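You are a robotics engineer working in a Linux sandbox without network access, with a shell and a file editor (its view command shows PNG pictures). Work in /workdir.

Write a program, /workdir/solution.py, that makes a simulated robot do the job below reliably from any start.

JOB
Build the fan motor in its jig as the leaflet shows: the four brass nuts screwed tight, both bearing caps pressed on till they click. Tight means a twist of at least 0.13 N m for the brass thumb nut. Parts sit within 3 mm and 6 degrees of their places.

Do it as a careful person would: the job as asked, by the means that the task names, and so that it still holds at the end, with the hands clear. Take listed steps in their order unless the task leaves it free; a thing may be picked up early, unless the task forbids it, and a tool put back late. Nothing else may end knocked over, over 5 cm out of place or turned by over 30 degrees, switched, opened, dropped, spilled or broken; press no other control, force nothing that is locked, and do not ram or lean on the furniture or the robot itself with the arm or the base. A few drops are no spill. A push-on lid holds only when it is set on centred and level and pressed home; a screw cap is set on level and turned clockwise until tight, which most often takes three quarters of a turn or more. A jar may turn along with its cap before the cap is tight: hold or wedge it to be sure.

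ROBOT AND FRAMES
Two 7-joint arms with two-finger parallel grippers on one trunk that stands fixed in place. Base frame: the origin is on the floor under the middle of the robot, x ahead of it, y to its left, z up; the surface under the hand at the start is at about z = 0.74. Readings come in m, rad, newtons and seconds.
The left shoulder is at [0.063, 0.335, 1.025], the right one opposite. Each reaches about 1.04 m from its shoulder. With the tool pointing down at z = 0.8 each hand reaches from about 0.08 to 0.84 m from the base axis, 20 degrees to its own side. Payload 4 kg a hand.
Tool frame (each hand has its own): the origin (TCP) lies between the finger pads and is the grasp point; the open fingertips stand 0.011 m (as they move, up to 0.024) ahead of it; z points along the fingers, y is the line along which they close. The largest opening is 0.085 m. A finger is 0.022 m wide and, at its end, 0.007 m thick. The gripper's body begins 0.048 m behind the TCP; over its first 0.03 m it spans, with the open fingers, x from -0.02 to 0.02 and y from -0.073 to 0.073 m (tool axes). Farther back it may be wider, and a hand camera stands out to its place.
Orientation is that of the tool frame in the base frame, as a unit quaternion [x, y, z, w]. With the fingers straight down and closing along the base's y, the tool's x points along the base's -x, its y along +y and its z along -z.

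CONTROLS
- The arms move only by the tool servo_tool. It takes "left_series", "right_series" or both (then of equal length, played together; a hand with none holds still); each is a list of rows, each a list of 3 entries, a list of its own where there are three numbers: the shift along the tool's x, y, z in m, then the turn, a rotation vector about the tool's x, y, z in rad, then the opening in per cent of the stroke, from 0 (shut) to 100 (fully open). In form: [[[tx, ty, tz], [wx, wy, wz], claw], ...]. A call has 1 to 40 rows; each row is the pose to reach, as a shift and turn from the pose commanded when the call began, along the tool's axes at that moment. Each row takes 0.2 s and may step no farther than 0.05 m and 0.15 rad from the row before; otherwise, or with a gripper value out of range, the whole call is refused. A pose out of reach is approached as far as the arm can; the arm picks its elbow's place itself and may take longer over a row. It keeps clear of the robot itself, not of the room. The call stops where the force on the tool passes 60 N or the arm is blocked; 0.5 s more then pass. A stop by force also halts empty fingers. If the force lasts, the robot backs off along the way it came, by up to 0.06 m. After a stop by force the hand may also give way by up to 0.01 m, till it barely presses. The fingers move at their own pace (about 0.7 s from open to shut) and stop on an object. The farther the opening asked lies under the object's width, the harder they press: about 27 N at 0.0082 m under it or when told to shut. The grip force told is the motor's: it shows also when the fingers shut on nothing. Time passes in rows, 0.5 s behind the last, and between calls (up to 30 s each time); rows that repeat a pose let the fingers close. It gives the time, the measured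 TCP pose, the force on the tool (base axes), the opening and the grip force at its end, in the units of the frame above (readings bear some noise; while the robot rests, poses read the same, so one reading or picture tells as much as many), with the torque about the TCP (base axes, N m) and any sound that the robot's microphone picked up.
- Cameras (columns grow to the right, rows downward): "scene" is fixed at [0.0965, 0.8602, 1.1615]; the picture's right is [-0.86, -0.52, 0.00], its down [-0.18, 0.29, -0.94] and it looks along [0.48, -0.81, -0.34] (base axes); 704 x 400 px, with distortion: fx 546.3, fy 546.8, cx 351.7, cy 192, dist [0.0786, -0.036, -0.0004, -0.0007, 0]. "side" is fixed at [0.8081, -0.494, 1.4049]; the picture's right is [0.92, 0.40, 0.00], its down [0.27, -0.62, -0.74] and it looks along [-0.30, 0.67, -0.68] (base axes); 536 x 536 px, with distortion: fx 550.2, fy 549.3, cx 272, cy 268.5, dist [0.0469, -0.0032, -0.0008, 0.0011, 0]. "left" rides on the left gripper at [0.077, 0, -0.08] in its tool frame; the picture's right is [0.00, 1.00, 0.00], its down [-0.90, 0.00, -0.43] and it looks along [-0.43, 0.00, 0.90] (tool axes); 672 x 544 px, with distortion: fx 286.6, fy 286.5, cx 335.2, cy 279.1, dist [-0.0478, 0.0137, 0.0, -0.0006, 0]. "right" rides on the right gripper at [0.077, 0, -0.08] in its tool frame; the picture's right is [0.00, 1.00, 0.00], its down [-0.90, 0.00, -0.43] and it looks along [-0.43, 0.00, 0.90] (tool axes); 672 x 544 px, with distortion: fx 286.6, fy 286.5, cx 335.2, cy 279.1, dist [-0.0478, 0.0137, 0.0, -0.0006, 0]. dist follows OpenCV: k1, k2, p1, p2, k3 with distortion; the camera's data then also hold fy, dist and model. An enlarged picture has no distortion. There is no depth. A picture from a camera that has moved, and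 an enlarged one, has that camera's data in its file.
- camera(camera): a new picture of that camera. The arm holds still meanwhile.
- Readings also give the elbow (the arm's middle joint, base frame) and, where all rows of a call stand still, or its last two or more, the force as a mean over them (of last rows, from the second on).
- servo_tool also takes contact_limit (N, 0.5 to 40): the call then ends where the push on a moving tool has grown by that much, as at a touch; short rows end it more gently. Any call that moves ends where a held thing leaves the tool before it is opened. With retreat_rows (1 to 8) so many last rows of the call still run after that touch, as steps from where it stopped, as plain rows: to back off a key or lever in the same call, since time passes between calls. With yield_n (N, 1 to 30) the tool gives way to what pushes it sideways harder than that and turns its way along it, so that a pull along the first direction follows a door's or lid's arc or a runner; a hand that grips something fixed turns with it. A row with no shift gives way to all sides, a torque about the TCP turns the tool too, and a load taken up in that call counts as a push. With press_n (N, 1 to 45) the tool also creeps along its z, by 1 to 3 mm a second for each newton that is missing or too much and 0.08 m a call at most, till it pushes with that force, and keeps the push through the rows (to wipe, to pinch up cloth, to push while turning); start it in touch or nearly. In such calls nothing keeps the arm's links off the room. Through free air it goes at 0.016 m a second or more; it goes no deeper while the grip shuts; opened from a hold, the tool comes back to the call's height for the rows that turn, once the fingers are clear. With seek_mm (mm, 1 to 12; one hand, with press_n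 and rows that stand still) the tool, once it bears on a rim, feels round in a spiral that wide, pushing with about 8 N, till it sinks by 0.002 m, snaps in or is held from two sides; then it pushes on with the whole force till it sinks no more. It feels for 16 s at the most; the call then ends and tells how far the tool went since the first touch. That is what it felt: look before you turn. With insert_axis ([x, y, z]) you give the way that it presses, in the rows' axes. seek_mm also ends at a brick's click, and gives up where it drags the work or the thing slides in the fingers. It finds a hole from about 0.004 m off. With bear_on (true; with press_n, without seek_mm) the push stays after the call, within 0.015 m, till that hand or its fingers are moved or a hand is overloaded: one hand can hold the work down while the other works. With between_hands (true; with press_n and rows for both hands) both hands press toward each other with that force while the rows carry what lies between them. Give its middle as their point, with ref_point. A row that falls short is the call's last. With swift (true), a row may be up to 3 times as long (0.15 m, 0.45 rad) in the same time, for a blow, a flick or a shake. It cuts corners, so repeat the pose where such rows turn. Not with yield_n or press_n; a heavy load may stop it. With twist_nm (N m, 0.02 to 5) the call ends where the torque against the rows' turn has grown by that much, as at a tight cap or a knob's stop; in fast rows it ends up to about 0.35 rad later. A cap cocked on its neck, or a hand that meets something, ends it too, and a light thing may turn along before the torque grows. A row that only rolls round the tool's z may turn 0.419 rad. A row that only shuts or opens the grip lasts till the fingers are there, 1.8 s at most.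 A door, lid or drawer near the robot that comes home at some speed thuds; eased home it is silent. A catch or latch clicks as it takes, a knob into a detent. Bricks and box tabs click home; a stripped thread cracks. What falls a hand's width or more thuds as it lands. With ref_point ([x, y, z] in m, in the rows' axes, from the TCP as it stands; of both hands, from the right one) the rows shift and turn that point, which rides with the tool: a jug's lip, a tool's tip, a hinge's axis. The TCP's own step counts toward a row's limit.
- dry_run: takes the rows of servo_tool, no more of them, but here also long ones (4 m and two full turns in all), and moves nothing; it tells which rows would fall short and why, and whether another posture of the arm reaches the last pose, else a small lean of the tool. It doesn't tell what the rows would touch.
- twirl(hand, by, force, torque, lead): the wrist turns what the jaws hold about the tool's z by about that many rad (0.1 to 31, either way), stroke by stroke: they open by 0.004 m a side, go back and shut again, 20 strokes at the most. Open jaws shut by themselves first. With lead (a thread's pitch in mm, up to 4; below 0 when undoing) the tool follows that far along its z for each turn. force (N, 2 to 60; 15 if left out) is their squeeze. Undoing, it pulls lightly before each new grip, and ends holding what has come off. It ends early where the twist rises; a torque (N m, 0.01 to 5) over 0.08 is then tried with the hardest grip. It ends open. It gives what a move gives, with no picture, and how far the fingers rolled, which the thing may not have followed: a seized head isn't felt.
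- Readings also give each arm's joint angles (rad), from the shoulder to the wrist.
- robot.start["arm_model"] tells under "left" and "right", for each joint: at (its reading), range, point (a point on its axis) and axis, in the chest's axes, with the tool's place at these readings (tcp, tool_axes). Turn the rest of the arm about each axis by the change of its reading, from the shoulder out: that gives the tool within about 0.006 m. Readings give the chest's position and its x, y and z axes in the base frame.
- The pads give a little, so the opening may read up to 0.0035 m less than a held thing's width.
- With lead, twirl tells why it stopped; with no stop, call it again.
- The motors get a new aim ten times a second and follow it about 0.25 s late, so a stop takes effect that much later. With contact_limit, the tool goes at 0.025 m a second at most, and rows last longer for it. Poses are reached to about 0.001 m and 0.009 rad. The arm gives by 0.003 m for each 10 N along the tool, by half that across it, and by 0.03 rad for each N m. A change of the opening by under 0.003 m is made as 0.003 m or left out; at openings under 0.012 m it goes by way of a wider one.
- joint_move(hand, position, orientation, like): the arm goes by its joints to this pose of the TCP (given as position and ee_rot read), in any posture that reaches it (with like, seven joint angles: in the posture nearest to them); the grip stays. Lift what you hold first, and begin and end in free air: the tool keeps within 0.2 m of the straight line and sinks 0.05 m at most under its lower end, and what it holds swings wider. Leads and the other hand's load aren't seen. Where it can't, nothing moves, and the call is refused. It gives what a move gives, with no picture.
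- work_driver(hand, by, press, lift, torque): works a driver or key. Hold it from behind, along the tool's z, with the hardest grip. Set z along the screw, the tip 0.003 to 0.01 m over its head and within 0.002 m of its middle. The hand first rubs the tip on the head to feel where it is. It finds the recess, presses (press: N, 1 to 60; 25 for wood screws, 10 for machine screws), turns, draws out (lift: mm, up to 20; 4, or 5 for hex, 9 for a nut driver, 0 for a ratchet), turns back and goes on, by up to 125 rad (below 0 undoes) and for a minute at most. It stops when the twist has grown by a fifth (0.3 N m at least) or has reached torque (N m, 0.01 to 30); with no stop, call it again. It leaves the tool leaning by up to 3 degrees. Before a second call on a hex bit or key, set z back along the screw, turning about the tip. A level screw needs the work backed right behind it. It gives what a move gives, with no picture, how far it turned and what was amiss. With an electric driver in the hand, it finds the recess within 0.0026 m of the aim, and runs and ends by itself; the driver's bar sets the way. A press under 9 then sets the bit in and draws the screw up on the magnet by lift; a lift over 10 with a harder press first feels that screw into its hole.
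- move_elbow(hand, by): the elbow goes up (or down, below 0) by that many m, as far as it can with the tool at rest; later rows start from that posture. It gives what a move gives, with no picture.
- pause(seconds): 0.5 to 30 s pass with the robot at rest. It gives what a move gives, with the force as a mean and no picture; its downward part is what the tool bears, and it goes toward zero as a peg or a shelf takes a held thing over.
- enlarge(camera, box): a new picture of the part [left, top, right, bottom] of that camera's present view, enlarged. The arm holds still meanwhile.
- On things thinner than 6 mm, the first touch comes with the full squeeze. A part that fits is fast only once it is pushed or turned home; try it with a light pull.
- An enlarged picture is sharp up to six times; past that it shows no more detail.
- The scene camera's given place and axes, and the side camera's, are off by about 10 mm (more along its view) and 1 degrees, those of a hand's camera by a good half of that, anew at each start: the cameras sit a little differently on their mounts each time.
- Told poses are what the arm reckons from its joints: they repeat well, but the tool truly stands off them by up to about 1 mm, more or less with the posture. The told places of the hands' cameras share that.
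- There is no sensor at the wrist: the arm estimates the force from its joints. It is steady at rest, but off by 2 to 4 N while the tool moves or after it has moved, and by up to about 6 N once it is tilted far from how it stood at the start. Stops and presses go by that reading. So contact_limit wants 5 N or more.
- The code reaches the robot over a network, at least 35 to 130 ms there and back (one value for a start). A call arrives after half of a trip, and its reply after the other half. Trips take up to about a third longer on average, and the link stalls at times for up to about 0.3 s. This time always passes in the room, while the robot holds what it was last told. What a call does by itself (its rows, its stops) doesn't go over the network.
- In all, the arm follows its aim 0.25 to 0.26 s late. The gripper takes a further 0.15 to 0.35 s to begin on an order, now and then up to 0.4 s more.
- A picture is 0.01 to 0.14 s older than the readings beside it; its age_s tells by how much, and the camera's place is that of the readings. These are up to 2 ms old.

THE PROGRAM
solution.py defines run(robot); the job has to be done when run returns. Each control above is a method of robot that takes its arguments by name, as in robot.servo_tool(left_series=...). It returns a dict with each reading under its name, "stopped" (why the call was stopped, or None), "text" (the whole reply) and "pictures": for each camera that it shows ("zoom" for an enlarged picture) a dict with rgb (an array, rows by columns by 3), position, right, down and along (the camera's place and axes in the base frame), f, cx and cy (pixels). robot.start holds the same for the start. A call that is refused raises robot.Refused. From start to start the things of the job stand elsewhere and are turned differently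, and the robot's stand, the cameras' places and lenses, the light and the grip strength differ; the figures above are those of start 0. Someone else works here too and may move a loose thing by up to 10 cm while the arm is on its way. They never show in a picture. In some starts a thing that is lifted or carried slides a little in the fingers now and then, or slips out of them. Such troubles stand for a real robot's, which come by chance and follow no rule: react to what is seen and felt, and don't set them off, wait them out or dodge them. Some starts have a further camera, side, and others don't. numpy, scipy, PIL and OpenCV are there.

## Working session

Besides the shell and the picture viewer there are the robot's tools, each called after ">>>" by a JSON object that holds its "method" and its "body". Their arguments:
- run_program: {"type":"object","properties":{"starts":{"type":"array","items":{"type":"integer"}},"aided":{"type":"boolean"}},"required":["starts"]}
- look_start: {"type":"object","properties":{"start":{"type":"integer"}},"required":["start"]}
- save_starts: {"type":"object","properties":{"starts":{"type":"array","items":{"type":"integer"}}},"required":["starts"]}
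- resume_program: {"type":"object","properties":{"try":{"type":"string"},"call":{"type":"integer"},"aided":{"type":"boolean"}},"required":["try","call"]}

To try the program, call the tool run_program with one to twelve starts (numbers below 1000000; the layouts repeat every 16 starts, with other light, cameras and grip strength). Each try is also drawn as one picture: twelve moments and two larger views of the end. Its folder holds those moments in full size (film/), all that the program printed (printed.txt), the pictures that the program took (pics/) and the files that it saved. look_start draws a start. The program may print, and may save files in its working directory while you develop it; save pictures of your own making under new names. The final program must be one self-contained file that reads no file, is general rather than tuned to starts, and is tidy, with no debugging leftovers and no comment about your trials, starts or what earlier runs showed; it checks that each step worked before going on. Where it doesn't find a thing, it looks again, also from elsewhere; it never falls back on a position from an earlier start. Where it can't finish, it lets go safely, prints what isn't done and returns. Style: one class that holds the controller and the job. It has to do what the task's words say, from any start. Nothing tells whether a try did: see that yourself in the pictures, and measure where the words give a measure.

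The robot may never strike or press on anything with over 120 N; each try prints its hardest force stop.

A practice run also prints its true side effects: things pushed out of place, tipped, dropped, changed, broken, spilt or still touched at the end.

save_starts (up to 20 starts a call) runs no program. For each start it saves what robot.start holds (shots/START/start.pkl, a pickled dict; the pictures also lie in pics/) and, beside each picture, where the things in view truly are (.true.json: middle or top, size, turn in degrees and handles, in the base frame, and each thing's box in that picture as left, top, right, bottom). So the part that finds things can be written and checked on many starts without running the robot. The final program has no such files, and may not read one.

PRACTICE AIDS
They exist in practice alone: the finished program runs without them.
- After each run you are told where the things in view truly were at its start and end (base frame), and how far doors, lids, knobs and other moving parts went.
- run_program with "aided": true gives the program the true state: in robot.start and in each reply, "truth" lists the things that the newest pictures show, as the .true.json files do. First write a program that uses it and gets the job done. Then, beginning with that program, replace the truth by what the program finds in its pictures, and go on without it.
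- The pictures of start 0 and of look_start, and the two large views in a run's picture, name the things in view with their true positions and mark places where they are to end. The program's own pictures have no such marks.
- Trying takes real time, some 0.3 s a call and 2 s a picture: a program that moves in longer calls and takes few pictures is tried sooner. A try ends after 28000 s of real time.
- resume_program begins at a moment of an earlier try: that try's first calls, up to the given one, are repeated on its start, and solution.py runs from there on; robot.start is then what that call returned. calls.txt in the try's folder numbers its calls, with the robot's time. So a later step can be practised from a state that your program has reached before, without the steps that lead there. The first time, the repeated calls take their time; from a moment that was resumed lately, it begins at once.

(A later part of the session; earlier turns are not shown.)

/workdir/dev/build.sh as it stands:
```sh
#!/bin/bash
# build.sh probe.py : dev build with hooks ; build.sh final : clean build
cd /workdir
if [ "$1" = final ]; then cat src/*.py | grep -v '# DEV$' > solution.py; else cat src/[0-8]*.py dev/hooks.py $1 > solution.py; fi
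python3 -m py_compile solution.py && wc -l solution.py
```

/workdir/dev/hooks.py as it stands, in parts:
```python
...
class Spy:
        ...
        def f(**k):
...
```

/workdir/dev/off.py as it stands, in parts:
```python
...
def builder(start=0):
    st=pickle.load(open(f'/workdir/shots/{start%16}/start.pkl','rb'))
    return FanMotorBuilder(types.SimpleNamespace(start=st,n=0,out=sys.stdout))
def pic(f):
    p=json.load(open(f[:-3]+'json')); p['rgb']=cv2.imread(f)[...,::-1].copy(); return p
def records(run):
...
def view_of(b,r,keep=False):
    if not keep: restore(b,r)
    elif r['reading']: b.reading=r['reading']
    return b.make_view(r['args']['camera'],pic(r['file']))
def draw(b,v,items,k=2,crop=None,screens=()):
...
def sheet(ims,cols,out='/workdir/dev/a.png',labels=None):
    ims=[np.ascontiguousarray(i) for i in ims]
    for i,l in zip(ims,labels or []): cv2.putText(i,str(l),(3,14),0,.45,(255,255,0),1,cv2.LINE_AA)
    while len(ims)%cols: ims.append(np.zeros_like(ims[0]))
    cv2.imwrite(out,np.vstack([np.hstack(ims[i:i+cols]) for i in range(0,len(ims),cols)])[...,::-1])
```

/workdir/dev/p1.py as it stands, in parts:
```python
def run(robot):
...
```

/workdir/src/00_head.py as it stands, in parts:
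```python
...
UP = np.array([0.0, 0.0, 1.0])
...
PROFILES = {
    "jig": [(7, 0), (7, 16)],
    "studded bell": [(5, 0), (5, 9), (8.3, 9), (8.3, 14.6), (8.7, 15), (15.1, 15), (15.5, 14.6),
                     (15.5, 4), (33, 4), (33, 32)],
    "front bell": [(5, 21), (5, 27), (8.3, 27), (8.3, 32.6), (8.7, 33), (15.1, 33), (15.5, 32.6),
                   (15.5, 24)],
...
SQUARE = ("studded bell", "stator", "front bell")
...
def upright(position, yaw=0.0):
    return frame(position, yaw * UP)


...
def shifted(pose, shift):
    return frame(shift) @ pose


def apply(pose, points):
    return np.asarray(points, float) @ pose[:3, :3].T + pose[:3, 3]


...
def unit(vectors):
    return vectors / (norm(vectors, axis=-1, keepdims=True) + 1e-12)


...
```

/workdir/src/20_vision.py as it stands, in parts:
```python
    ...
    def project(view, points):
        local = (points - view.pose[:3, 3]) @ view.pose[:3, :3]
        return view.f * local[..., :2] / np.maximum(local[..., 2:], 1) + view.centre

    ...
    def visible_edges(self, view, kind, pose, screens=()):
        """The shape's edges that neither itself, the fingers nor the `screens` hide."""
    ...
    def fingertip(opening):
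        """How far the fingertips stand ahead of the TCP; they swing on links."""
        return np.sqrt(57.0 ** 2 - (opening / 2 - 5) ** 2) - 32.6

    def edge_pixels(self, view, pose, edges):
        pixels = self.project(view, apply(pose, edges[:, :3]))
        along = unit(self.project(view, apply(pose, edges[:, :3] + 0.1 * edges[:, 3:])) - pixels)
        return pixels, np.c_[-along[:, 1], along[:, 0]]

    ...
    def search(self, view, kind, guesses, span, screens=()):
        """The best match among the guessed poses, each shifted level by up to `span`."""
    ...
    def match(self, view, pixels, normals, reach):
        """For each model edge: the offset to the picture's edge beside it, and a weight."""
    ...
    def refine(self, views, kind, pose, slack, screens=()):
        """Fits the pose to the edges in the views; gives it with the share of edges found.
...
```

>>> {"method": "run_program", "body": {"starts": [0,1,10], "aided": true}}

```text
start 0: the program ran to its end; ended at 129 s after 68 calls; force stops 0; side effects: none; picture: runs/007_start0/film.png
truly, at the start (base frame, m): studded end bell middle [0.603, 0.317, 0.78], turned 72.0 degrees; front end bell middle [0.664, -0.09, 0.756], turned 160.0 degrees; sleeve bearing middle [0.47, 0.419, 0.748], turned 164.0 degrees; felt oil ring middle [0.441, 0.346, 0.744], turned -23.0 degrees; sleeve bearing middle [0.408, 0.113, 0.748], turned 24.0 degrees; felt oil ring middle [0.451, 0.044, 0.744], turned 92.0 degrees; wound stator middle [0.573, 0.195, 0.758], turned -82.0 degrees; motor rotor middle [0.506, -0.168, 0.799], turned -69.0 degrees; nylon spacer middle [0.653, 0.015, 0.745], turned -45.0 degrees; thrust ring middle [0.502, 0.132, 0.744], turned 68.0 degrees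; oil slinger middle [0.451, 0.225, 0.744], turned 56.0 degrees; blue bearing cap middle [0.655, 0.153, 0.745], turned 19.0 degrees; black bearing cap middle [0.38, 0.214, 0.745], turned -22.0 degrees; brass thumb nut middle [0.495, 0.083, 0.745], turned 37.0 degrees; brass thumb nut middle [0.637, -0.197, 0.745], turned -43.0 degrees; brass thumb nut middle [0.384, -0.124, 0.745], turned 160.0 degrees
truly, at the end (base frame, m): studded end bell middle [0.603, 0.317, 0.78], turned 72.0 degrees; front end bell middle [0.664, -0.09, 0.756], turned 160.0 degrees; sleeve bearing middle [0.47, 0.419, 0.748], turned 164.0 degrees; felt oil ring middle [0.441, 0.346, 0.744], turned -23.0 degrees; sleeve bearing middle [0.408, 0.113, 0.748], turned 24.0 degrees; felt oil ring middle [0.451, 0.044, 0.744], turned 92.0 degrees; wound stator middle [0.573, 0.195, 0.758], turned -82.0 degrees; motor rotor middle [0.506, -0.168, 0.799], turned -69.0 degrees; nylon spacer middle [0.653, 0.015, 0.745], turned -45.0 degrees; thrust ring middle [0.502, 0.132, 0.744], turned 68.0 degrees; oil slinger middle [0.451, 0.225, 0.744], turned 56.0 degrees; blue bearing cap middle [0.655, 0.153, 0.745], turned 19.0 degrees; black bearing cap middle [0.38, 0.214, 0.745], turned -22.0 degrees; brass thumb nut middle [0.495, 0.083, 0.745], turned 37.0 degrees; brass thumb nut middle [0.637, -0.197, 0.745], turned -43.0 degrees; brass thumb nut middle [0.384, -0.124, 0.745], turned 160.0 degrees
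5#3 jig [583.05, 87.35, 748.39]
44#26 calib left 6 [-0.41, -0.31, 9.59] [-6.67, 3.42, -4.0] [578.77, 80.99, 739.19] 0.88 0.42
72#39 calib right 6 [5.72, -0.51, 5.84] [2.55, 2.02, -6.04] [580.6, 80.3, 740.77] -2.3 0.41
   >#51 servo_tool {'right hand out of reach, approached as far as the arm can': 'row 5 (row 5: joint 4 at its end (1 is at the shoulder); short by 0.005 m and 0.14 rad)'}
   >#53 servo_tool {'right hand out of reach, approached as far as the arm can': 'row 2 (row 2: joint 4 at its end (1 is at the shoulder); short by 0.007 m and 0.122 rad)'}

start 1: the program ran to its end; ended at 136 s after 90 calls; force stops 0; side effects: none; picture: runs/007_start1/film.png
truly, at the start (base frame, m): studded end bell middle [0.689, 0.164, 0.78], turned 63.0 degrees; front end bell middle [0.704, -0.175, 0.756], turned -9.0 degrees; sleeve bearing middle [0.709, 0.077, 0.748], turned 92.0 degrees; felt oil ring middle [0.522, 0.239, 0.744], turned 47.0 degrees; sleeve bearing middle [0.495, -0.124, 0.748], turned 60.0 degrees; felt oil ring middle [0.468, -0.194, 0.744], turned -84.0 degrees; wound stator middle [0.471, 0.113, 0.758], turned 142.0 degrees; motor rotor middle [0.438, -0.012, 0.799], turned -117.0 degrees; nylon spacer middle [0.509, 0.018, 0.745], turned 87.0 degrees; thrust ring middle [0.667, 0.329, 0.744], turned -34.0 degrees; oil slinger middle [0.538, 0.283, 0.744], turned 173.0 degrees; blue bearing cap middle [0.602, 0.265, 0.745], turned -108.0 degrees; black bearing cap middle [0.757, 0.068, 0.745], turned 70.0 degrees; brass thumb nut middle [0.545, -0.097, 0.745], turned -140.0 degrees; brass thumb nut middle [0.734, -0.083, 0.745], turned 0.0 degrees; brass thumb nut middle [0.522, -0.321, 0.745], turned 171.0 degrees
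truly, at the end (base frame, m): studded end bell middle [0.689, 0.164, 0.78], turned 63.0 degrees; front end bell middle [0.704, -0.175, 0.756], turned -9.0 degrees; sleeve bearing middle [0.709, 0.077, 0.748], turned 92.0 degrees; felt oil ring middle [0.522, 0.239, 0.744], turned 47.0 degrees; sleeve bearing middle [0.495, -0.124, 0.748], turned 60.0 degrees; felt oil ring middle [0.468, -0.194, 0.744], turned -84.0 degrees; wound stator middle [0.471, 0.113, 0.758], turned 142.0 degrees; motor rotor middle [0.438, -0.012, 0.799], turned -117.0 degrees; nylon spacer middle [0.509, 0.018, 0.745], turned 87.0 degrees; thrust ring middle [0.667, 0.329, 0.744], turned -34.0 degrees; oil slinger middle [0.538, 0.283, 0.744], turned 173.0 degrees; blue bearing cap middle [0.602, 0.265, 0.745], turned -108.0 degrees; black bearing cap middle [0.757, 0.068, 0.745], turned 70.0 degrees; brass thumb nut middle [0.545, -0.097, 0.745], turned -140.0 degrees; brass thumb nut middle [0.734, -0.083, 0.745], turned 0.0 degrees; brass thumb nut middle [0.522, -0.321, 0.745], turned 171.0 degrees
vo_tool {'stopped': "stopped in row 8 (left hand): the force on the tool changed by as much as was asked; the commanded pose now lies on the row's line, as far along as the tool got", 'stopped in row 8 (left hand)': "the force on the tool changed by as much as was asked; the commanded pose now lies on the row's line, as far along as the tool got"}
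113#66 touch [0.3, 0.0, -0.86] [0.0, 2.0, 6.0] [0.6, 0.7, 1.4]
114#67 p [0.4, -0.1, -0.86] [0.0, 0.0, 6.0] [0.2, 0.3, 1.1]
115#68 push [0.4, -0.2, -0.86] [0.0, 0.0, 6.0] [-0.1, 0.6, 3.8]
116#69 push [0.4, -0.2, -0.86] [0.0, 0.0, 6.0] [-0.6, 0.9, 6.0]
116#70 push [0.3, -0.2, -0.86] [0.0, 0.0, 6.0] [0.5, 0.7, 1.0]
117#71 push [0.3, 0.0, 1.24] [0.0, 0.0, 6.0] [-1.6, -1.0, 0.4]
119#73 w 45.2 [0.0, -0.4, 0.2] [0.0, 0.0, -4.0] [-2.8, 0.9, 1.1]
120#74 above [-0.2, 0.6, 1.52] [0.0, 0.0, 6.0] [-2.2, 0.5, 1.3]
   >#75 servo_tool {'stopped': "stopped in row 6 (left hand): the force on the tool changed by as much as was asked; the commanded pose now lies on the row's line, as far along as the tool got", 'stopped in row 6 (left hand)': "the force on the tool changed by as much as was asked; the commanded pose now lies on the row's line, as far along as the tool got"}
122#75 touch [0.5, -0.1, -0.68] [0.0, -2.0, 6.0] [-1.9, 1.9, -0.2]
123#76 p [0.5, -0.2, -0.58] [0.0, -2.0, -4.0] [-1.1, 0.0, -1.3]
124#77 push [0.5, 0.0, -0.68] [0.0, -2.0, -4.0] [-0.9, -1.7, 1.3]
124#78 push [0.5, 0.2, -0.68] [0.0, -2.0, -4.0] [-1.6, -0.5, 3.8]
125#79 push [0.3, 0.3, -0.68] [0.0, 0.0, -4.0] [-2.0, 0.0, -0.3]
126#80 push [0.1, 0.4, 1.52] [0.0, -2.0, -4.0] [-2.5, -0.6, -0.8]
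128#82 w 76.4 [0.4, -0.3, -0.3] [0.0, -2.0, 6.0] [-2.8, 1.0, -0.4]
129#83 above [0.1, -0.2, 1.69] [-2.0, 8.0, -4.0] [-1.9, 1.8, 0.5]
   >#84 servo_tool {'stopped': "stopped in row 6 (left hand): the force on the tool changed by as much as was asked; the commanded pose now lies on the row's line, as far along as the tool got", 'stopped in row 6 (left hand)': "the force on the tool changed by as much as was asked; the commanded pose now lies on the row's line, as far along as the tool got"}
131#84 touch [-0.2, 0.0, -0.31] [0.0, -2.0, -4.0] [-1.0, 0.5, 1.8]
132#85 p [-0.2, 0.0, -0.31] [0.0, -2.0, -4.0] [-1.6, 0.6, 1.3]
133#86 push [-0.2, 0.1, -0.31] [0.0, -2.0, -4.0] [-1.6, 0.5, 3.6]
134#87 push [-0.2, -0.1, -0.51] [2.0, -2.0, -4.0] [-2.0, 0.6, 5.7]
134#88 push [-0.2, 0.0, -0.31] [0.0, -2.0, -4.0] [-1.0, 0.6, 1.8]
135#89 push [0.0, 0.1, 1.69] [2.0, -2.0, -4.0] [-1.4, 1.1, -0.5]

start 10: the program ran to its end; ended at 183 s after 96 calls; force stops 0; side effects: none; picture: runs/007_start10/film.png
truly, at the start (base frame, m): studded end bell middle [0.628, 0.123, 0.78], turned 99.0 degrees; front end bell middle [0.607, -0.174, 0.756], turned -63.0 degrees; sleeve bearing middle [0.405, -0.059, 0.748], turned -81.0 degrees; felt oil ring middle [0.364, 0.027, 0.744], turned -40.0 degrees; sleeve bearing middle [0.431, -0.103, 0.748], turned 53.0 degrees; felt oil ring middle [0.339, -0.202, 0.744], turned 118.0 degrees; wound stator middle [0.371, 0.216, 0.758], turned -91.0 degrees; motor rotor middle [0.612, -0.027, 0.799], turned -57.0 degrees; nylon spacer middle [0.521, 0.095, 0.745], turned -168.0 degrees; thrust ring middle [0.418, 0.043, 0.744], turned 117.0 degrees; oil slinger middle [0.503, 0.145, 0.744], turned 171.0 degrees; blue bearing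 cap middle [0.641, 0.261, 0.745], turned 155.0 degrees; black bearing cap middle [0.402, -0.201, 0.745], turned 110.0 degrees; brass thumb nut middle [0.331, -0.05, 0.745], turned -143.0 degrees; brass thumb nut middle [0.333, -0.114, 0.745], turned 132.0 degrees; brass thumb nut middle [0.352, -0.297, 0.745], turned 180.0 degrees
truly, at the end (base frame, m): studded end bell middle [0.628, 0.123, 0.78], turned 99.0 degrees; front end bell middle [0.607, -0.174, 0.756], turned -63.0 degrees; sleeve bearing middle [0.405, -0.059, 0.748], turned -81.0 degrees; felt oil ring middle [0.364, 0.027, 0.744], turned -40.0 degrees; sleeve bearing middle [0.431, -0.103, 0.748], turned 53.0 degrees; felt oil ring middle [0.339, -0.202, 0.744], turned 118.0 degrees; wound stator middle [0.371, 0.216, 0.758], turned -91.0 degrees; motor rotor middle [0.612, -0.027, 0.799], turned -57.0 degrees; nylon spacer middle [0.521, 0.095, 0.745], turned -168.0 degrees; thrust ring middle [0.418, 0.043, 0.744], turned 117.0 degrees; oil slinger middle [0.503, 0.145, 0.744], turned 171.0 degrees; blue bearing cap middle [0.641, 0.261, 0.745], turned 155.0 degrees; black bearing cap middle [0.402, -0.201, 0.745], turned 110.0 degrees; brass thumb nut middle [0.331, -0.05, 0.745], turned -143.0 degrees; brass thumb nut middle [0.333, -0.114, 0.745], turned 132.0 degrees; brass thumb nut middle [0.352, -0.297, 0.745], turned 180.0 degrees
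5#3 jig [530.6, -12.98, 751.99]
44#26 calib left 6 [4.24, -1.16, 13.27] [-2.51, 6.3, -7.86] [530.01, -20.49, 740.65] 1.14 0.49
74#39 calib right 6 [3.24, -0.31, -9.17] [-1.93, 0.02, 15.09] [529.94, -20.89, 740.11] -7.24 0.29
   >#40 servo_tool {'right hand out of reach, approached as far as the arm can': 'row 6 (row 6: joint 4 at its end (1 is at the shoulder); short by 0.009 m and 0.035 rad)'}
   >#47 servo_tool {'right hand out of reach, approached as far as the arm can': 'row 10 (row 10: joint 4 at its end (1 is at the shoulder); short by 0.022 m and 0.0 rad)'}
```

```bash
cd /workdir; cat runs/007_start1/log.txt | cut -c1-200
```

```text
5#3 jig [625.38, -20.43, 723.15]
45#26 calib left 6 [-0.88, -1.29, -16.22] [8.71, -2.1, 7.83] [630.58, -20.47, 740.54] -1.38 0.39
73#39 calib right 6 [-5.51, -3.35, 1.79] [-0.88, -15.44, -3.43] [629.97, -19.96, 739.72] 4.25 0.66
95#48 arrive [0.4, 0.3, -0.3] [0.0, 2.0, -6.0] [-1.6, 0.9, 0.9]
96#49 p [0.6, 0.4, 0.0] [0.0, 0.0, -6.0] [-1.9, 0.8, 1.1]
98#50 p [0.6, 0.4, -0.1] [0.0, 0.0, -6.0] [-1.7, 0.8, 0.9]
99#51 fix [-0.6, -0.1, 0.1] [0.0, 0.0, 6.0] [-1.2, 0.4, 0.3]
100#52 fix [0.1, 0.5, -0.1] [0.0, 0.0, -6.0] [0.1, 0.6, 0.8]
101#53 fix [0.8, -0.9, -0.2] [0.0, 0.0, 6.0] [-0.9, 1.0, 0.3]
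102#54 [10, 0, -20] [-0.3, 0.2, -0.5] [0.0, 2.0, -6.0] [-2.9, 0.3, 0.8]
103#55   fix [-0.6, 0.1, 0.7] [4.0, -8.0, 6.0] [-2.1, 2.0, 0.3]
104#56 [0, 0.3, 0] [-0.2, -0.3, -0.1] [-2.0, 8.0, -6.0] [-1.6, 0.7, 1.7]
104#57   fix [0.8, -0.0, -0.2] [0.0, 0.0, 4.0] [-0.9, 1.5, 0.7]
105#58 [0.3, 0, 0] [-0.3, -0.2, 0.9] [0.0, -2.0, 4.0] [-1.7, 1.6, 1.0]
106#59   fix [-0.4, 0.9, -0.7] [0.0, 0.0, -6.0] [-0.4, -0.8, 0.3]
107#60 [0, -1, 0] [0.5, -0.6, 0.5] [0.0, 0.0, 6.0] [-1.1, -0.2, 0.3]
108#61   fix [-0.1, 0.6, -0.9] [0.0, 0.0, -6.0] [-1.0, 1.8, 0.9]
108#62 [-10, 5, -10] [-0.2, -0.8, 0.4] [0.0, 0.0, 4.0] [-1.8, 0.2, 0.8]
109#63   fix [-0.1, 0.7, -0.2] [0.0, 0.0, -4.0] [-1.7, -0.1, 1.9]
110#64 w 16.4 [0.0, 0.6, -0.1] [0.0, 0.0, -4.0] [-1.8, -0.1, 1.8]
111#65 above [0.0, -0.6, 2.84] [0.0, 2.0, -4.0] [-0.7, 1.2, 1.0]
   >#66 servo_tool {'stopped': "stopped in row 8 (left hand): the force on the tool changed by as much as was asked; the commanded pose now lies on the row's line, as far along as the tool got", 'stop
113#66 touch [0.3, 0.0, -0.86] [0.0, 2.0, 6.0] [0.6, 0.7, 1.4]
114#67 p [0.4, -0.1, -0.86] [0.0, 0.0, 6.0] [0.2, 0.3, 1.1]
115#68 push [0.4, -0.2, -0.86] [0.0, 0.0, 6.0] [-0.1, 0.6, 3.8]
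116#69 push [0.4, -0.2, -0.86] [0.0, 0.0, 6.0] [-0.6, 0.9, 6.0]
116#70 push [0.3, -0.2, -0.86] [0.0, 0.0, 6.0] [0.5, 0.7, 1.0]
117#71 push [0.3, 0.0, 1.24] [0.0, 0.0, 6.0] [-1.6, -1.0, 0.4]
119#73 w 45.2 [0.0, -0.4, 0.2] [0.0, 0.0, -4.0] [-2.8, 0.9, 1.1]
120#74 above [-0.2, 0.6, 1.52] [0.0, 0.0, 6.0] [-2.2, 0.5, 1.3]
   >#75 servo_tool {'stopped': "stopped in row 6 (left hand): the force on the tool changed by as much as was asked; the commanded pose now lies on the row's line, as far along as the tool got", 'stop
122#75 touch [0.5, -0.1, -0.68] [0.0, -2.0, 6.0] [-1.9, 1.9, -0.2]
123#76 p [0.5, -0.2, -0.58] [0.0, -2.0, -4.0] [-1.1, 0.0, -1.3]
124#77 push [0.5, 0.0, -0.68] [0.0, -2.0, -4.0] [-0.9, -1.7, 1.3]
124#78 push [0.5, 0.2, -0.68] [0.0, -2.0, -4.0] [-1.6, -0.5, 3.8]
125#79 push [0.3, 0.3, -0.68] [0.0, 0.0, -4.0] [-2.0, 0.0, -0.3]
126#80 push [0.1, 0.4, 1.52] [0.0, -2.0, -4.0] [-2.5, -0.6, -0.8]
128#82 w 76.4 [0.4, -0.3, -0.3] [0.0, -2.0, 6.0] [-2.8, 1.0, -0.4]
129#83 above [0.1, -0.2, 1.69] [-2.0, 8.0, -4.0] [-1.9, 1.8, 0.5]
   >#84 servo_tool {'stopped': "stopped in row 6 (left hand): the force on the tool changed by as much as was asked; the commanded pose now lies on the row's line, as far along as the tool got", 'stop
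131#84 touch [-0.2, 0.0, -0.31] [0.0, -2.0, -4.0] [-1.0, 0.5, 1.8]
132#85 p [-0.2, 0.0, -0.31] [0.0, -2.0, -4.0] [-1.6, 0.6, 1.3]
133#86 push [-0.2, 0.1, -0.31] [0.0, -2.0, -4.0] [-1.6, 0.5, 3.6]
134#87 push [-0.2, -0.1, -0.51] [2.0, -2.0, -4.0] [-2.0, 0.6, 5.7]
134#88 push [-0.2, 0.0, -0.31] [0.0, -2.0, -4.0] [-1.0, 0.6, 1.8]
135#89 push [0.0, 0.1, 1.69] [2.0, -2.0, -4.0] [-1.4, 1.1, -0.5]
```

```bash
cd /workdir
cat > dev/t2.py <<'E'
from off import *
R=records('runs/007_start1'); c=np.zeros(6)
for r in R[47:76]:
    a=r['args'].get('left_series'); d=r['reply']
    if a and r['n']>48: c+=1e3*np.r_[a[-1][0],a[-1][1]]*[1,-1,-1,1,-1,-1]
    print(r['n'],len(a) if a else 0,'cmd',c.round(1),'err',(1e3*np.array(d['left_position'])-[430,330,800]-c[:3]).round(1),d['left_ee_rot'],d['left_joint angles'])
fs=[r['file'] for r in R if r['name']=='enlarge' and r['args']['camera']=='scene']
sheet([(255*(pic(f)['rgb']/255)**.6).astype('u1') for f in fs],2); print(pic(fs[0])['f'],pic(fs[0])['position'],pic(fs[0])['along'])
E
python3 dev/t2.py
```

```text
48 18 cmd [0. 0. 0. 0. 0. 0.] err [ 0.4  0.3 -0.3] [1.0, -0.003, -0.001, 0.0] [-0.581, 0.735, -0.846, 2.068, 0.85, 0.731, -0.815]
49 0 cmd [0. 0. 0. 0. 0. 0.] err [0.6 0.4 0. ] [1.0, -0.003, 0.0, 0.0] [-0.583, 0.735, -0.846, 2.07, 0.852, 0.731, -0.815]
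50 0 cmd [0. 0. 0. 0. 0. 0.] err [ 0.6  0.4 -0.1] [1.0, -0.003, 0.0, 0.0] [-0.583, 0.735, -0.846, 2.07, 0.852, 0.731, -0.815]
51 1 cmd [-0.6 -0.4  0.1 -0.   0.   6. ] err [-0.   0.3  0. ] [1.0, 0.003, 0.0, 0.0] [-0.581, 0.731, -0.843, 2.072, 0.85, 0.726, -0.826]
52 1 cmd [ 0.  -0.3 -0.  -0.   0.   0. ] err [ 0.1  0.8 -0.1] [1.0, -0.003, 0.0, 0.0] [-0.581, 0.733, -0.845, 2.07, 0.85, 0.73, -0.815]
53 1 cmd [-0.1 -0.8  0.1 -0.   0.   6. ] err [ 0.9 -0.1 -0.3] [1.0, 0.003, 0.0, 0.0] [-0.578, 0.733, -0.843, 2.068, 0.848, 0.73, -0.824]
54 3 cmd [  9.1   0.  -19.7  -0.    0.    0. ] err [ 0.6  0.2 -0.8] [1.0, -0.003, -0.001, 0.0] [-0.541, 0.78, -0.792, 2.051, 0.892, 0.698, -0.84]
55 1 cmd [  9.4  -0.2 -19.2  -0.   -2.    6. ] err [-0.   0.3 -0.1] [1.0, 0.003, 0.004, -0.002] [-0.538, 0.771, -0.785, 2.061, 0.897, 0.688, -0.857]
56 1 cmd [ 10.    0.  -19.9  -4.    6.    0. ] err [-0.2 -0.  -0.2] [1.0, -0.003, -0.004, 0.001] [-0.545, 0.785, -0.796, 2.044, 0.883, 0.707, -0.829]
57 1 cmd [ 10.2   0.3 -19.8  -2.   -2.    6. ] err [ 0.6 -0.  -0.4] [1.0, 0.002, 0.0, 0.0] [-0.539, 0.778, -0.789, 2.051, 0.89, 0.695, -0.846]
58 1 cmd [  9.7   0.3 -19.6  -2.   -2.    2. ] err [ 0.3 -0.2  0.5] [1.0, 0.002, 0.001, 0.0] [-0.539, 0.775, -0.791, 2.053, 0.888, 0.696, -0.846]
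59 1 cmd [ 10.    0.5 -20.5  -2.   -0.   -2. ] err [-0.1  0.7 -0.2] [1.0, -0.003, 0.0, 0.0] [-0.541, 0.778, -0.787, 2.053, 0.895, 0.693, -0.84]
60 1 cmd [ 10.4  -1.4 -19.8  -2.   -0.    4. ] err [0.4 0.1 0.3] [1.0, 0.003, 0.0, 0.0] [-0.534, 0.777, -0.787, 2.051, 0.888, 0.695, -0.848]
61 1 cmd [  9.9  -0.8 -20.3  -2.   -0.   -2. ] err [ 0.3  0.7 -0.6] [1.0, -0.003, 0.0, 0.0] [-0.536, 0.778, -0.787, 2.053, 0.894, 0.693, -0.841]
62 1 cmd [ -0.    3.6 -29.4  -2.   -0.    4. ] err [ 0.1 -0.1 -0.2] [1.0, 0.002, 0.0, 0.0] [-0.532, 0.778, -0.756, 2.089, 0.922, 0.649, -0.873]
63 1 cmd [  0.2   4.4 -29.8  -2.   -0.   -0. ] err [ 0.   0.6 -0.4] [1.0, -0.002, 0.0, 0.0] [-0.536, 0.78, -0.756, 2.089, 0.925, 0.649, -0.866]
64 1 cmd [  0.2   4.4 -29.8  -2.   -0.   -0. ] err [ 0.1  0.5 -0.3] [1.0, -0.002, 0.0, 0.0] [-0.536, 0.78, -0.756, 2.089, 0.925, 0.649, -0.866]
65 1 cmd [  0.2   3.8 -32.8  -2.   -0.    4. ] err [ 0.1 -0.1  0.5] [1.0, -0.002, -0.001, 0.0] [-0.529, 0.785, -0.75, 2.089, 0.93, 0.644, -0.871]
66 9 cmd [  0.2   4.4 -41.7  -2.   -2.    8. ] err [ 0.4 -0.1  5.7] [1.0, 0.003, -0.001, 0.0] [-0.531, 0.796, -0.752, 2.091, 0.951, 0.644, -0.897]
67 0 cmd [  0.2   4.4 -41.7  -2.   -2.    8. ] err [ 0.5 -0.2  5.7] [1.0, 0.003, 0.0, 0.0] [-0.531, 0.796, -0.752, 2.091, 0.951, 0.644, -0.899]
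68 1 cmd [  0.2   4.4 -42.7  -2.   -2.    8. ] err [ 0.5 -0.3  6.7] [1.0, 0.003, 0.0, 0.0] [-0.531, 0.796, -0.752, 2.091, 0.953, 0.642, -0.899]
69 1 cmd [  0.2   4.4 -43.7  -2.   -2.    8. ] err [ 0.5 -0.3  7.7] [1.0, 0.003, 0.0, 0.0] [-0.529, 0.796, -0.75, 2.091, 0.953, 0.642, -0.899]
70 1 cmd [  0.2   4.4 -41.7  -2.   -2.    8. ] err [ 0.4 -0.3  5.7] [1.0, 0.003, 0.0, 0.0] [-0.531, 0.796, -0.752, 2.091, 0.951, 0.642, -0.897]
71 1 cmd [  0.2   4.4 -39.7  -2.   -2.    8. ] err [ 0.4 -0.1  5.8] [1.0, 0.003, 0.0, 0.0] [-0.534, 0.792, -0.756, 2.091, 0.944, 0.648, -0.892]
72 1 cmd [ -0.1   4.4 -35.8  -2.   -2.    2. ] err [ 0.6 -0.6  6.1] [1.0, -0.002, 0.0, 0.0] [-0.541, 0.784, -0.768, 2.089, 0.935, 0.656, -0.876]
73 1 cmd [ -0.1   4.4 -35.8  -2.   -2.    2. ] err [ 0.4 -0.5  6. ] [1.0, -0.002, 0.0, 0.0] [-0.541, 0.784, -0.768, 2.089, 0.935, 0.656, -0.876]
74 1 cmd [ -0.1   4.8 -41.8  -2.   -2.    6. ] err [0.2 0.1 5.5] [1.0, 0.003, 0.0, 0.0] [-0.529, 0.794, -0.747, 2.094, 0.951, 0.637, -0.895]
75 8 cmd [  0.1   4.2 -49.3  -2.   -2.    0. ] err [ 0.7  0.  10.8] [1.0, 0.003, 0.001, 0.0] [-0.522, 0.798, -0.738, 2.094, 0.956, 0.63, -0.902]
76 0 cmd [  0.1   4.2 -49.3  -2.   -2.    0. ] err [ 0.7 -0.1 10.9] [1.0, -0.002, 0.001, 0.0] [-0.524, 0.798, -0.74, 2.094, 0.958, 0.632, -0.895]
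767.8 [0.3035, 0.7913, 1.0623] [0.296, -0.9248, -0.2392]
```

View /workdir/dev/a.png

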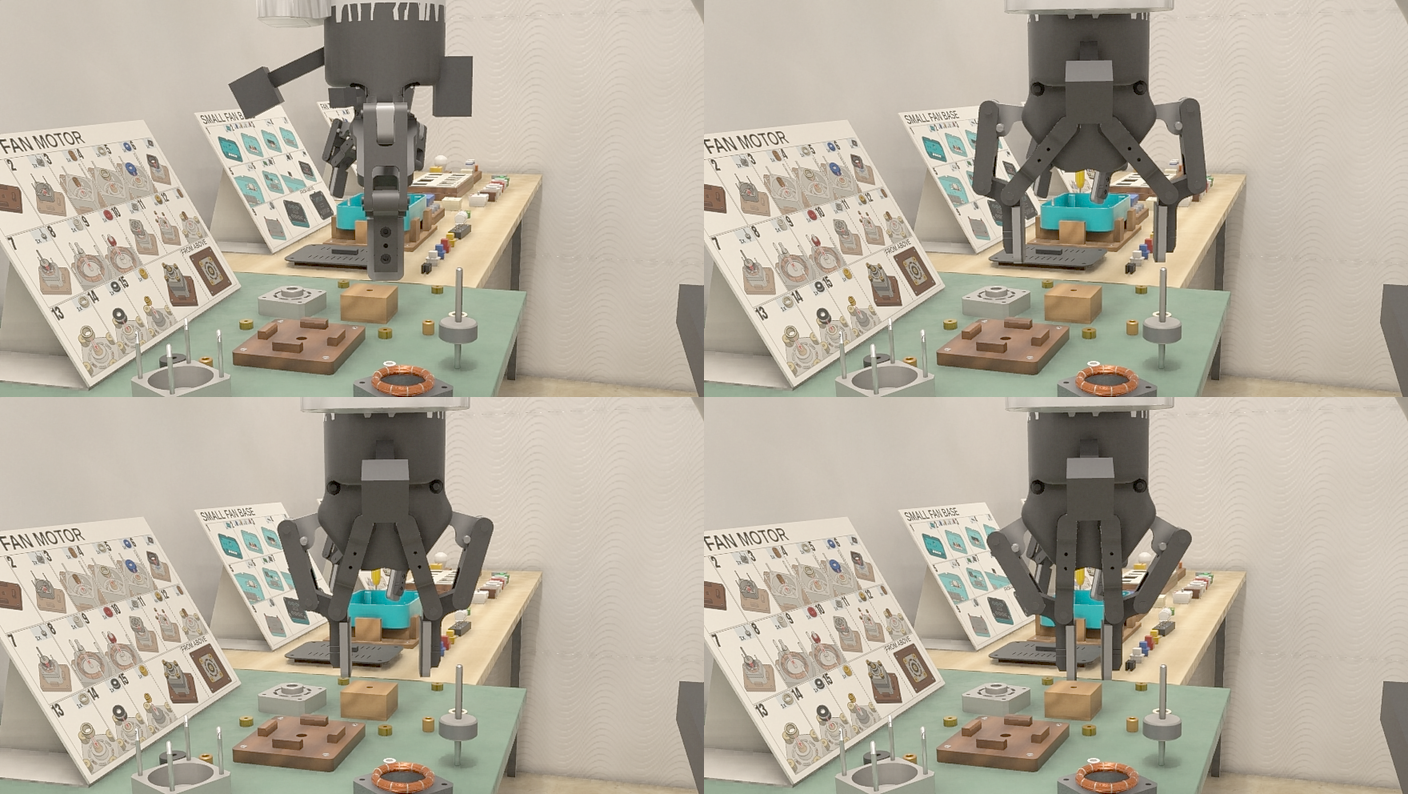

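```bash
cd /workdir
cat > dev/t3.py <<'E'
from off import *
names={'sleeve bearing':'bearing','felt oil ring':'felt ring','nylon spacer':'spacer','thrust ring':'thrust ring','oil slinger':'slinger','blue bearing cap':'blue cap','black bearing cap':'black cap','brass thumb nut':'nut','front end bell':'front bell','studded end bell':'studded bell','wound stator':'stator','motor rotor':'rotor'}
def load():
  out={}
  for s in (10,0):
    b=builder(s); R=records(f'runs/007_start{s}')
    T={}
    for t in sorted(json.load(open(f'shots/{s}/pics/000_side.true.json'))['things'],key=lambda t:-t['centre'][0]): T[t['name']]=t
    for nm,kind in names.items():
        vs=[view_of(b,r) for r in R if r['name']=='enlarge' and r['state'].get('tag')==nm]
        if not vs: continue
        t=T[nm]; pose=upright(np.r_[1e3*np.array(t['centre'][:2]),740],np.radians(t['yaw']))
        pose=b.search(vs[0],kind,[pose],4); ray=unit(pose[:3,3]-vs[0].pose[:3,3])
        pose,su=max((b.refine(vs,kind,shifted(pose,ray*d),(2,2,0,.05)) for d in np.arange(-1.5,1.6,.5)),key=lambda f:f[1])
        out[kind]=(b,vs,pose,su)
  return out
if __name__=='__main__':
  ims=[];big=[]
  for kind,(b,vs,pose,su) in load().items():
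    print(kind,pose[:3,3],round(su,2),[ (b.refine([v],kind,pose,(2,2,0,.05))[0][:3,3]-pose[:3,3]) for v in vs])
    if kind in SQUARE+('rotor',): big+=[draw(b,vs[1],[(kind,pose)],2,480)]
    else: ims+=[draw(b,vs[1],[(kind,pose)],4,480)]
  sheet(ims+big,4)
E
python3 dev/t3.py
```

```text
bearing [404.56 -59.42 741.36] 0.56 [array([-0.03, -0.02, -1.05]), array([-0.04, -0.95, -1.11]), array([-0.17,  0.01,  0.11])]
felt ring [ 338.3  -201.49  739.58] 0.54 [array([-0.04, -0.03, -0.26]), array([-0.11, -0.37, -0.41]), array([ 0.39,  0.42, -0.21])]
spacer [520.58  94.58 740.51] 0.51 [array([0.01, 0.  , 0.05]), array([-0.61,  0.05,  0.54]), array([ 0.15,  0.32, -0.33])]
thrust ring [418.1   42.31 741.15] 0.59 [array([-0.01, -0.01, -0.96]), array([-0.09, -0.51, -0.52]), array([ 0.39,  0.26, -0.28])]
slinger [502.45 144.97 741.12] 0.54 [array([-0.02, -0.01, -0.88]), array([-0.24, -0.21, -0.15]), array([ 0.02,  0.29, -0.63])]
blue cap [641.49 260.04 741.28] 0.55 [array([ 0.02,  0.01, -0.64]), array([-0.23, -0.29, -0.45]), array([-0.53,  0.8 , -0.98])]
black cap [ 402.37 -200.76  739.18] 0.52 [array([-0.02, -0.02, -0.06]), array([-0.1 , -0.01,  0.12]), array([-0.06,  0.61, -0.4 ])]
nut [330.6  -50.42 739.28] 0.33 [array([ 0.05, -0.04,  2.04]), array([-0.12, -0.42, -0.26]), array([ 1.34, -0.04,  1.71])]
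front bell [664.75 -89.67 740.74] 0.77 [array([-0.06, -0.08,  0.46]), array([0.08, 0.23, 0.3 ]), array([0.18, 0.2 , 0.34])]
studded bell [602.53 318.33 737.65] 0.61 [array([ 0.06, -0.07,  0.93]), array([-0.28, -0.07, -0.3 ]), array([ 0.3 , -0.27,  0.14])]
stator [572.35 196.25 739.42] 0.92 [array([0.02, 0.04, 0.44]), array([-0.1 ,  0.06,  0.09]), array([ 0.21, -0.33,  0.22])]
rotor [ 507.33 -168.11  741.57] 0.64 [array([-0.14,  0.17, -2.28]), array([-0.36, -1.51, -2.66]), array([-1.85,  1.56, -2.59])]
```

View /workdir/dev/a.png

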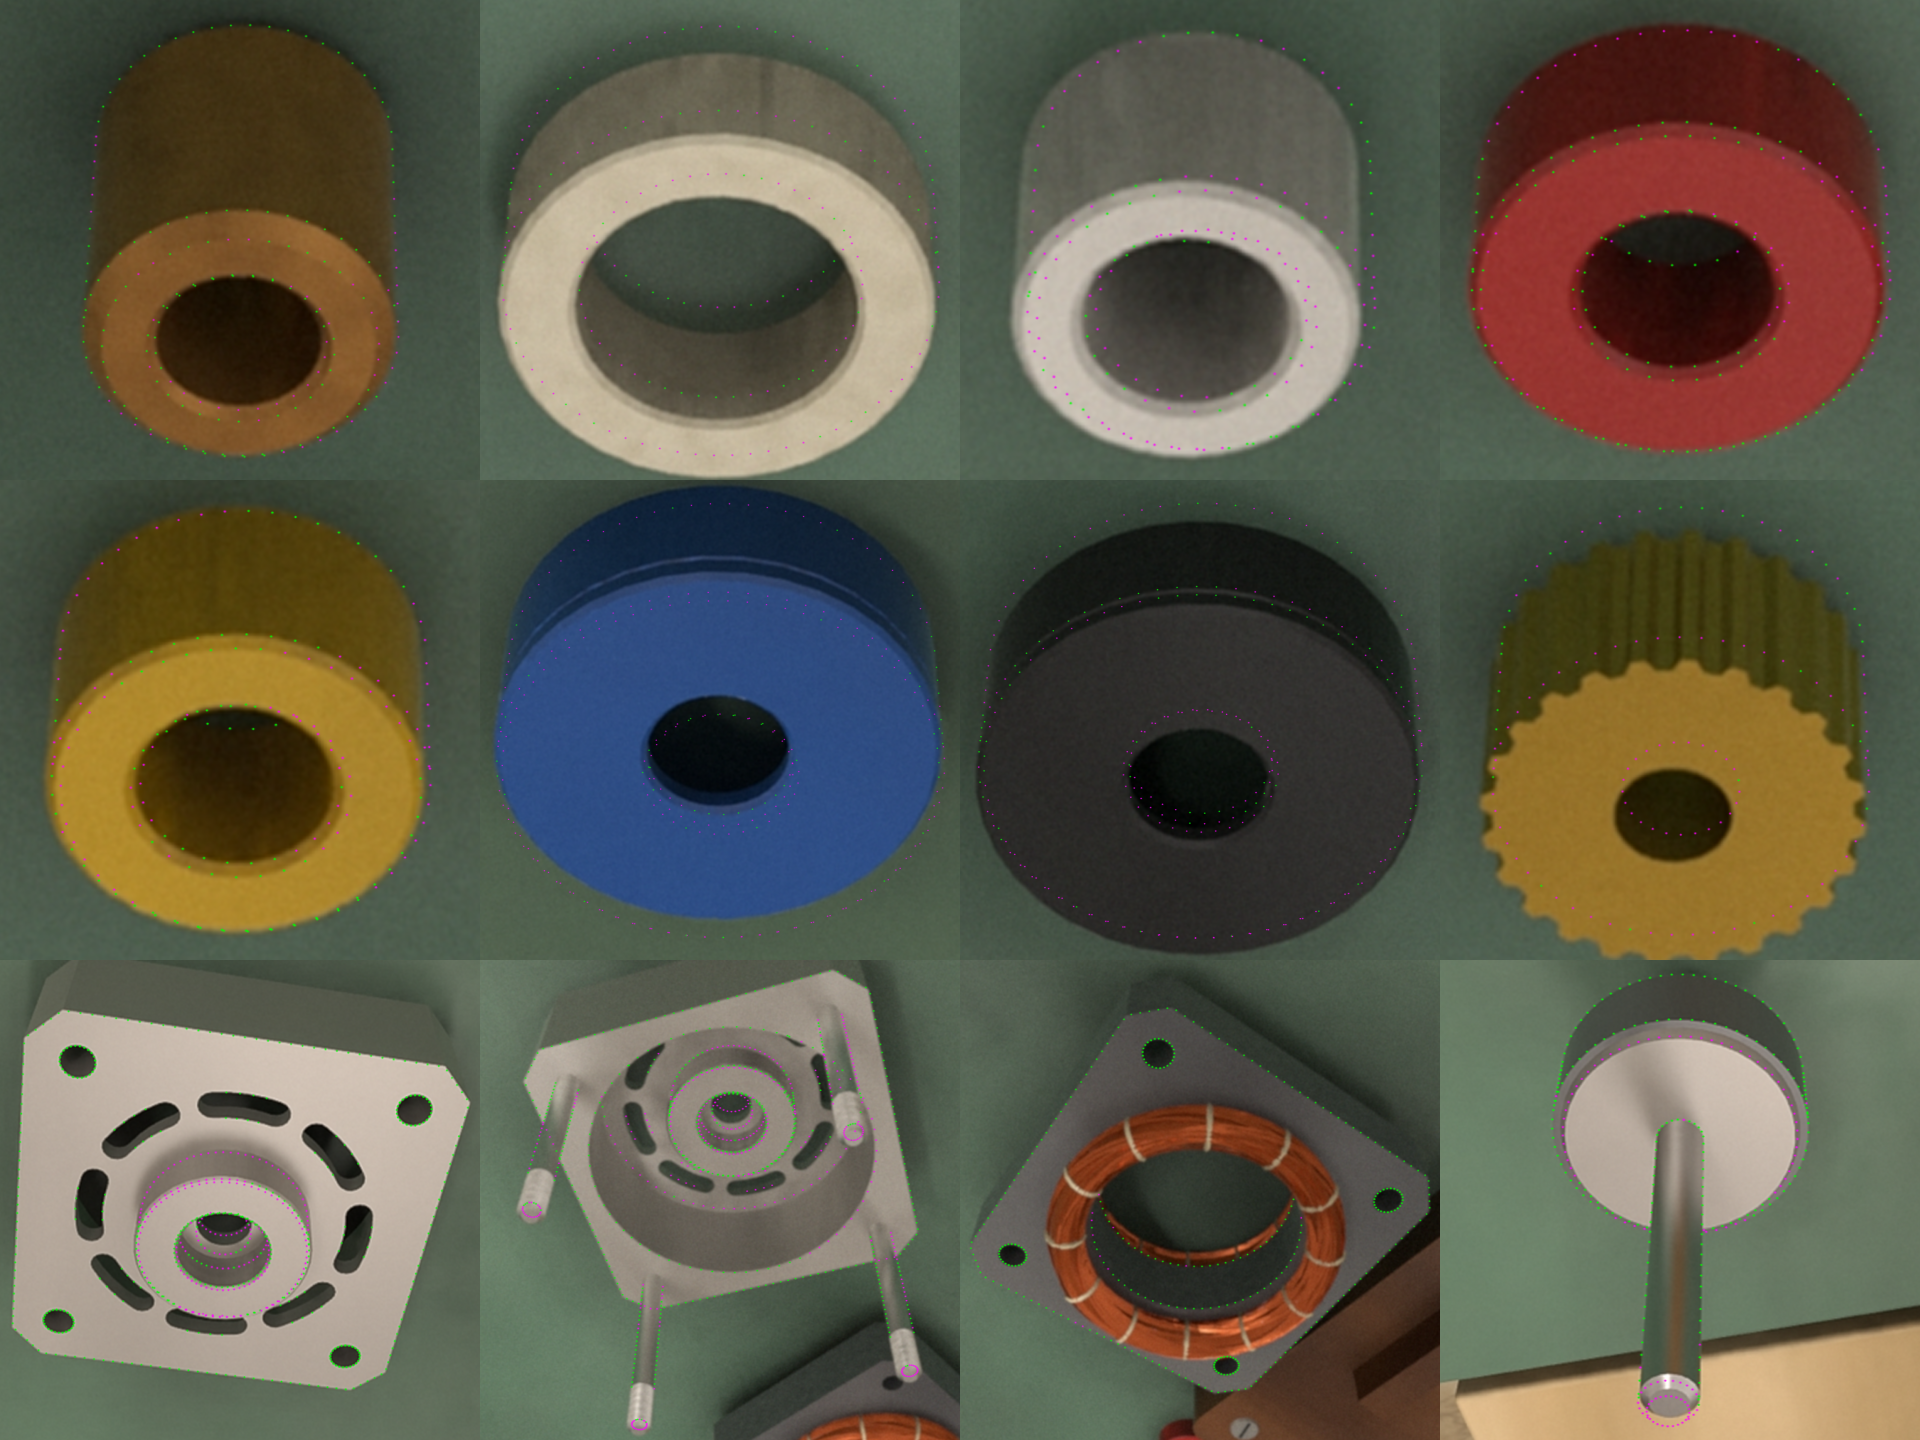

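```bash
cd /workdir; cat > dev/t4.py <<'E'
from t3 import *
import off
PROFILES['felt ring']=[(8.3,0.4),(8.3,7.6),(8.7,8),(12.6,8),(13,7.6),(13,0.4)]
for k in('blue cap','black cap'): PROFILES[k]=[(5,8),(5,9.6),(5.4,10),(15.1,10),(15.5,9.6),(15.5,0.4)]
PROFILES['rotor']=[(0,118),(2.8,118),(4,116.8),(4,52.5),(20,52.5),(20,52),(22,52),(22,36)]
PROFILES['studded bell']=[(5,0),(5,9),(8.3,9),(8.3,14.6),(8.7,15),(15.1,15),(15.5,14.6),(15.5,4),(33,4),(33,32)]
for kind,(b,vs,pose,su) in load().items():
    ps=[]
    for v in vs:
        ray=unit(pose[:3,3]+10*UP-v.pose[:3,3])
        p=b.search(v,kind,[shifted(pose,ray*d) for d in (-2,-1,0,1,2)],3); ps.append(b.refine([v],kind,p,(2,1,0,.02))[0])
    prof0=np.array(PROFILES[kind],float)
    for reach in (6,4,3,2,1.5,1.5):
        prof=np.array(PROFILES[kind],float); data=[]
        for v,p in zip(vs,ps):
            e=b.visible_edges(v,kind,p); px,n=b.edge_pixels(v,p,e); o,w=b.match(v,px,n,reach)
            r=np.hypot(e[:,0],e[:,1]); d=abs(r[:,None]-prof[:,0])+abs(e[:,2:3]-prof[:,1]); idx=np.where(d.min(1)<1e-6,d.argmin(1),-1)
            w=w*(abs(e[:,5])<.5)*(e[:,2]!=80)
            data.append((e,idx,px+o[:,None]*n,n,w,r))
        m=len(prof)
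        def res(x):
            dp=np.vstack([x[:2*m].reshape(m,2),[0,0]]); t=x[2*m:].reshape(3,3); out=[]
            for v,p,tt,(e,idx,q,n,w,r) in zip(vs,ps,t,data):
                P=e[:,:3].copy(); P[:,:2]*=(1+dp[idx,0]/r)[:,None]; P[:,2]+=dp[idx,1]
                out.append(((b.project(v,apply(p,P)+tt)-q)*n).sum(1)*np.sqrt(w))
            pos=np.array([p[:3,3] for p in ps])+t; tot=prof+dp[:m]-prof0
            top=prof0[:,1].argmax() if kind not in SQUARE+('rotor',) else (m-1 if kind in SQUARE else 1)
            return np.concatenate(out+[(pos-pos.mean(0)).ravel()*2,tot.ravel()*.05,[100*tot[top,1]]])
        s=least_squares(res,np.zeros(2*m+9),loss='soft_l1',f_scale=.4)
        new=prof+s.x[:2*m].reshape(m,2); raw=new.copy()
        for i in range(m-1):
            if prof0[i,0]==prof0[i+1,0]: new[i:i+2,0]=new[i,0] if new[i,1]>new[i+1,1] else new[i+1,0]
        PROFILES[kind]=[tuple(q) for q in new]; ps=[shifted(p,t) for p,t in zip(ps,s.x[2*m:].reshape(3,3))]
    cnt=[int(sum(((d[1]==i)&(d[4]>0)).sum() for d in data)) for i in range(m)]
    pos=np.array([p[:3,3] for p in ps]); print(kind,'z',pos[:,2].mean().round(2),'jigz',b.arms[vs[0].hand].jig[2,3].round(2),'sd',pos.std(0),'rms',s.fun.std().round(2)); print('   ',[(round(a,2),round(z,2),c) for (a,z),c in zip(raw.tolist(),cnt)])
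    if kind=='studded bell': pickle.dump((ps,PROFILES[kind]),open('/tmp/sb.pkl','wb')); sheet([draw(b,v,[(kind,p)],2,660) for v,p in zip(vs,ps)],3)
E
python3 dev/t4.py
```

```text
bearing z 740.75 jigz 740.11 sd [0.52 0.36 0.41] rms 0.3
    [(4.27, -0.97, 13), (4.22, 16.34, 70), (4.72, 17.0, 83), (6.97, 16.94, 123), (7.96, 15.82, 137), (7.88, 0.74, 57)]
felt ring z 741.32 jigz 740.11 sd [0.67 0.24 0.13] rms 0.42
    [(8.31, -0.16, 61), (8.26, 7.44, 122), (8.56, 8.0, 129), (12.72, 7.43, 219), (12.72, 7.43, 219), (12.67, -0.16, 94)]
spacer z 740.13 jigz 740.11 sd [0.41 0.66 0.35] rms 0.34
    [(4.25, -0.62, 18), (4.22, 9.46, 71), (4.62, 10.0, 81), (6.63, 9.97, 109), (7.02, 9.44, 115), (6.96, -0.23, 54)]
thrust ring z 740.51 jigz 740.11 sd [0.24 0.39 0.26] rms 0.29
    [(4.29, -0.35, 21), (4.22, 6.45, 70), (4.62, 7.0, 79), (8.6, 6.95, 147), (8.99, 6.44, 146), (8.94, -0.34, 65)]
slinger z 740.57 jigz 740.11 sd [0.25 0.37 0.25] rms 0.32
    [(4.25, -0.14, 20), (4.21, 8.46, 71), (4.61, 9.0, 82), (7.6, 8.96, 130), (8.0, 8.44, 132), (7.96, -0.13, 61)]
blue cap z 740.35 jigz 740.65 sd [0.39 0.39 0.08] rms 0.29
    [(4.96, 8.18, 48), (4.93, 9.49, 88), (5.35, 10.0, 92), (15.14, 9.96, 203), (15.53, 9.48, 192), (15.49, -0.05, 68)]
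black cap z 740.53 jigz 740.11 sd [0.43 0.14 0.27] rms 0.32
    [(4.92, 8.23, 40), (4.91, 9.45, 74), (5.31, 10.0, 88), (14.99, 9.93, 206), (15.42, 9.44, 206), (15.37, -0.04, 67)]
nut z 740.44 jigz 740.11 sd [0.27 0.34 0.42] rms 0.28
    [(2.89, -1.14, 10), (2.79, 10.0, 75), (9.22, 9.98, 67), (9.12, -0.05, 42)]
front bell z 741.08 jigz 740.77 sd [0.09 0.14 0.07] rms 0.45
    [(5.25, 19.73, 39), (4.95, 26.84, 69), (8.67, 26.58, 46), (8.5, 32.43, 156), (8.5, 32.43, 156), (15.56, 32.69, 211), (15.56, 32.69, 211), (15.99, 24.0, 54)]
studded bell z 737.97 jigz 739.19 sd [0.23 0.2  0.36] rms 0.3
    [(5.12, 2.22, 37), (4.98, 6.18, 68), (8.62, 5.24, 76), (8.56, 14.86, 150), (8.56, 14.86, 150), (15.47, 14.68, 210), (15.47, 14.68, 210), (15.81, 5.76, 53), (32.81, 6.17, 122), (32.76, 32.0, 211)]
stator z 739.68 jigz 739.19 sd [0.12 0.17 0.16] rms 0.31
    [(22.48, 10.1, 126), (22.44, 26.0, 147)]
rotor z 740.58 jigz 740.77 sd [0.17 0.04 0.07] rms 0.22
    [(0.0, 118.0, 0), (2.71, 118.0, 60), (3.77, 119.29, 30), (3.95, 55.82, 33), (19.54, 55.9, 207), (19.54, 55.9, 207), (21.86, 53.88, 190), (21.78, 37.69, 64)]
```

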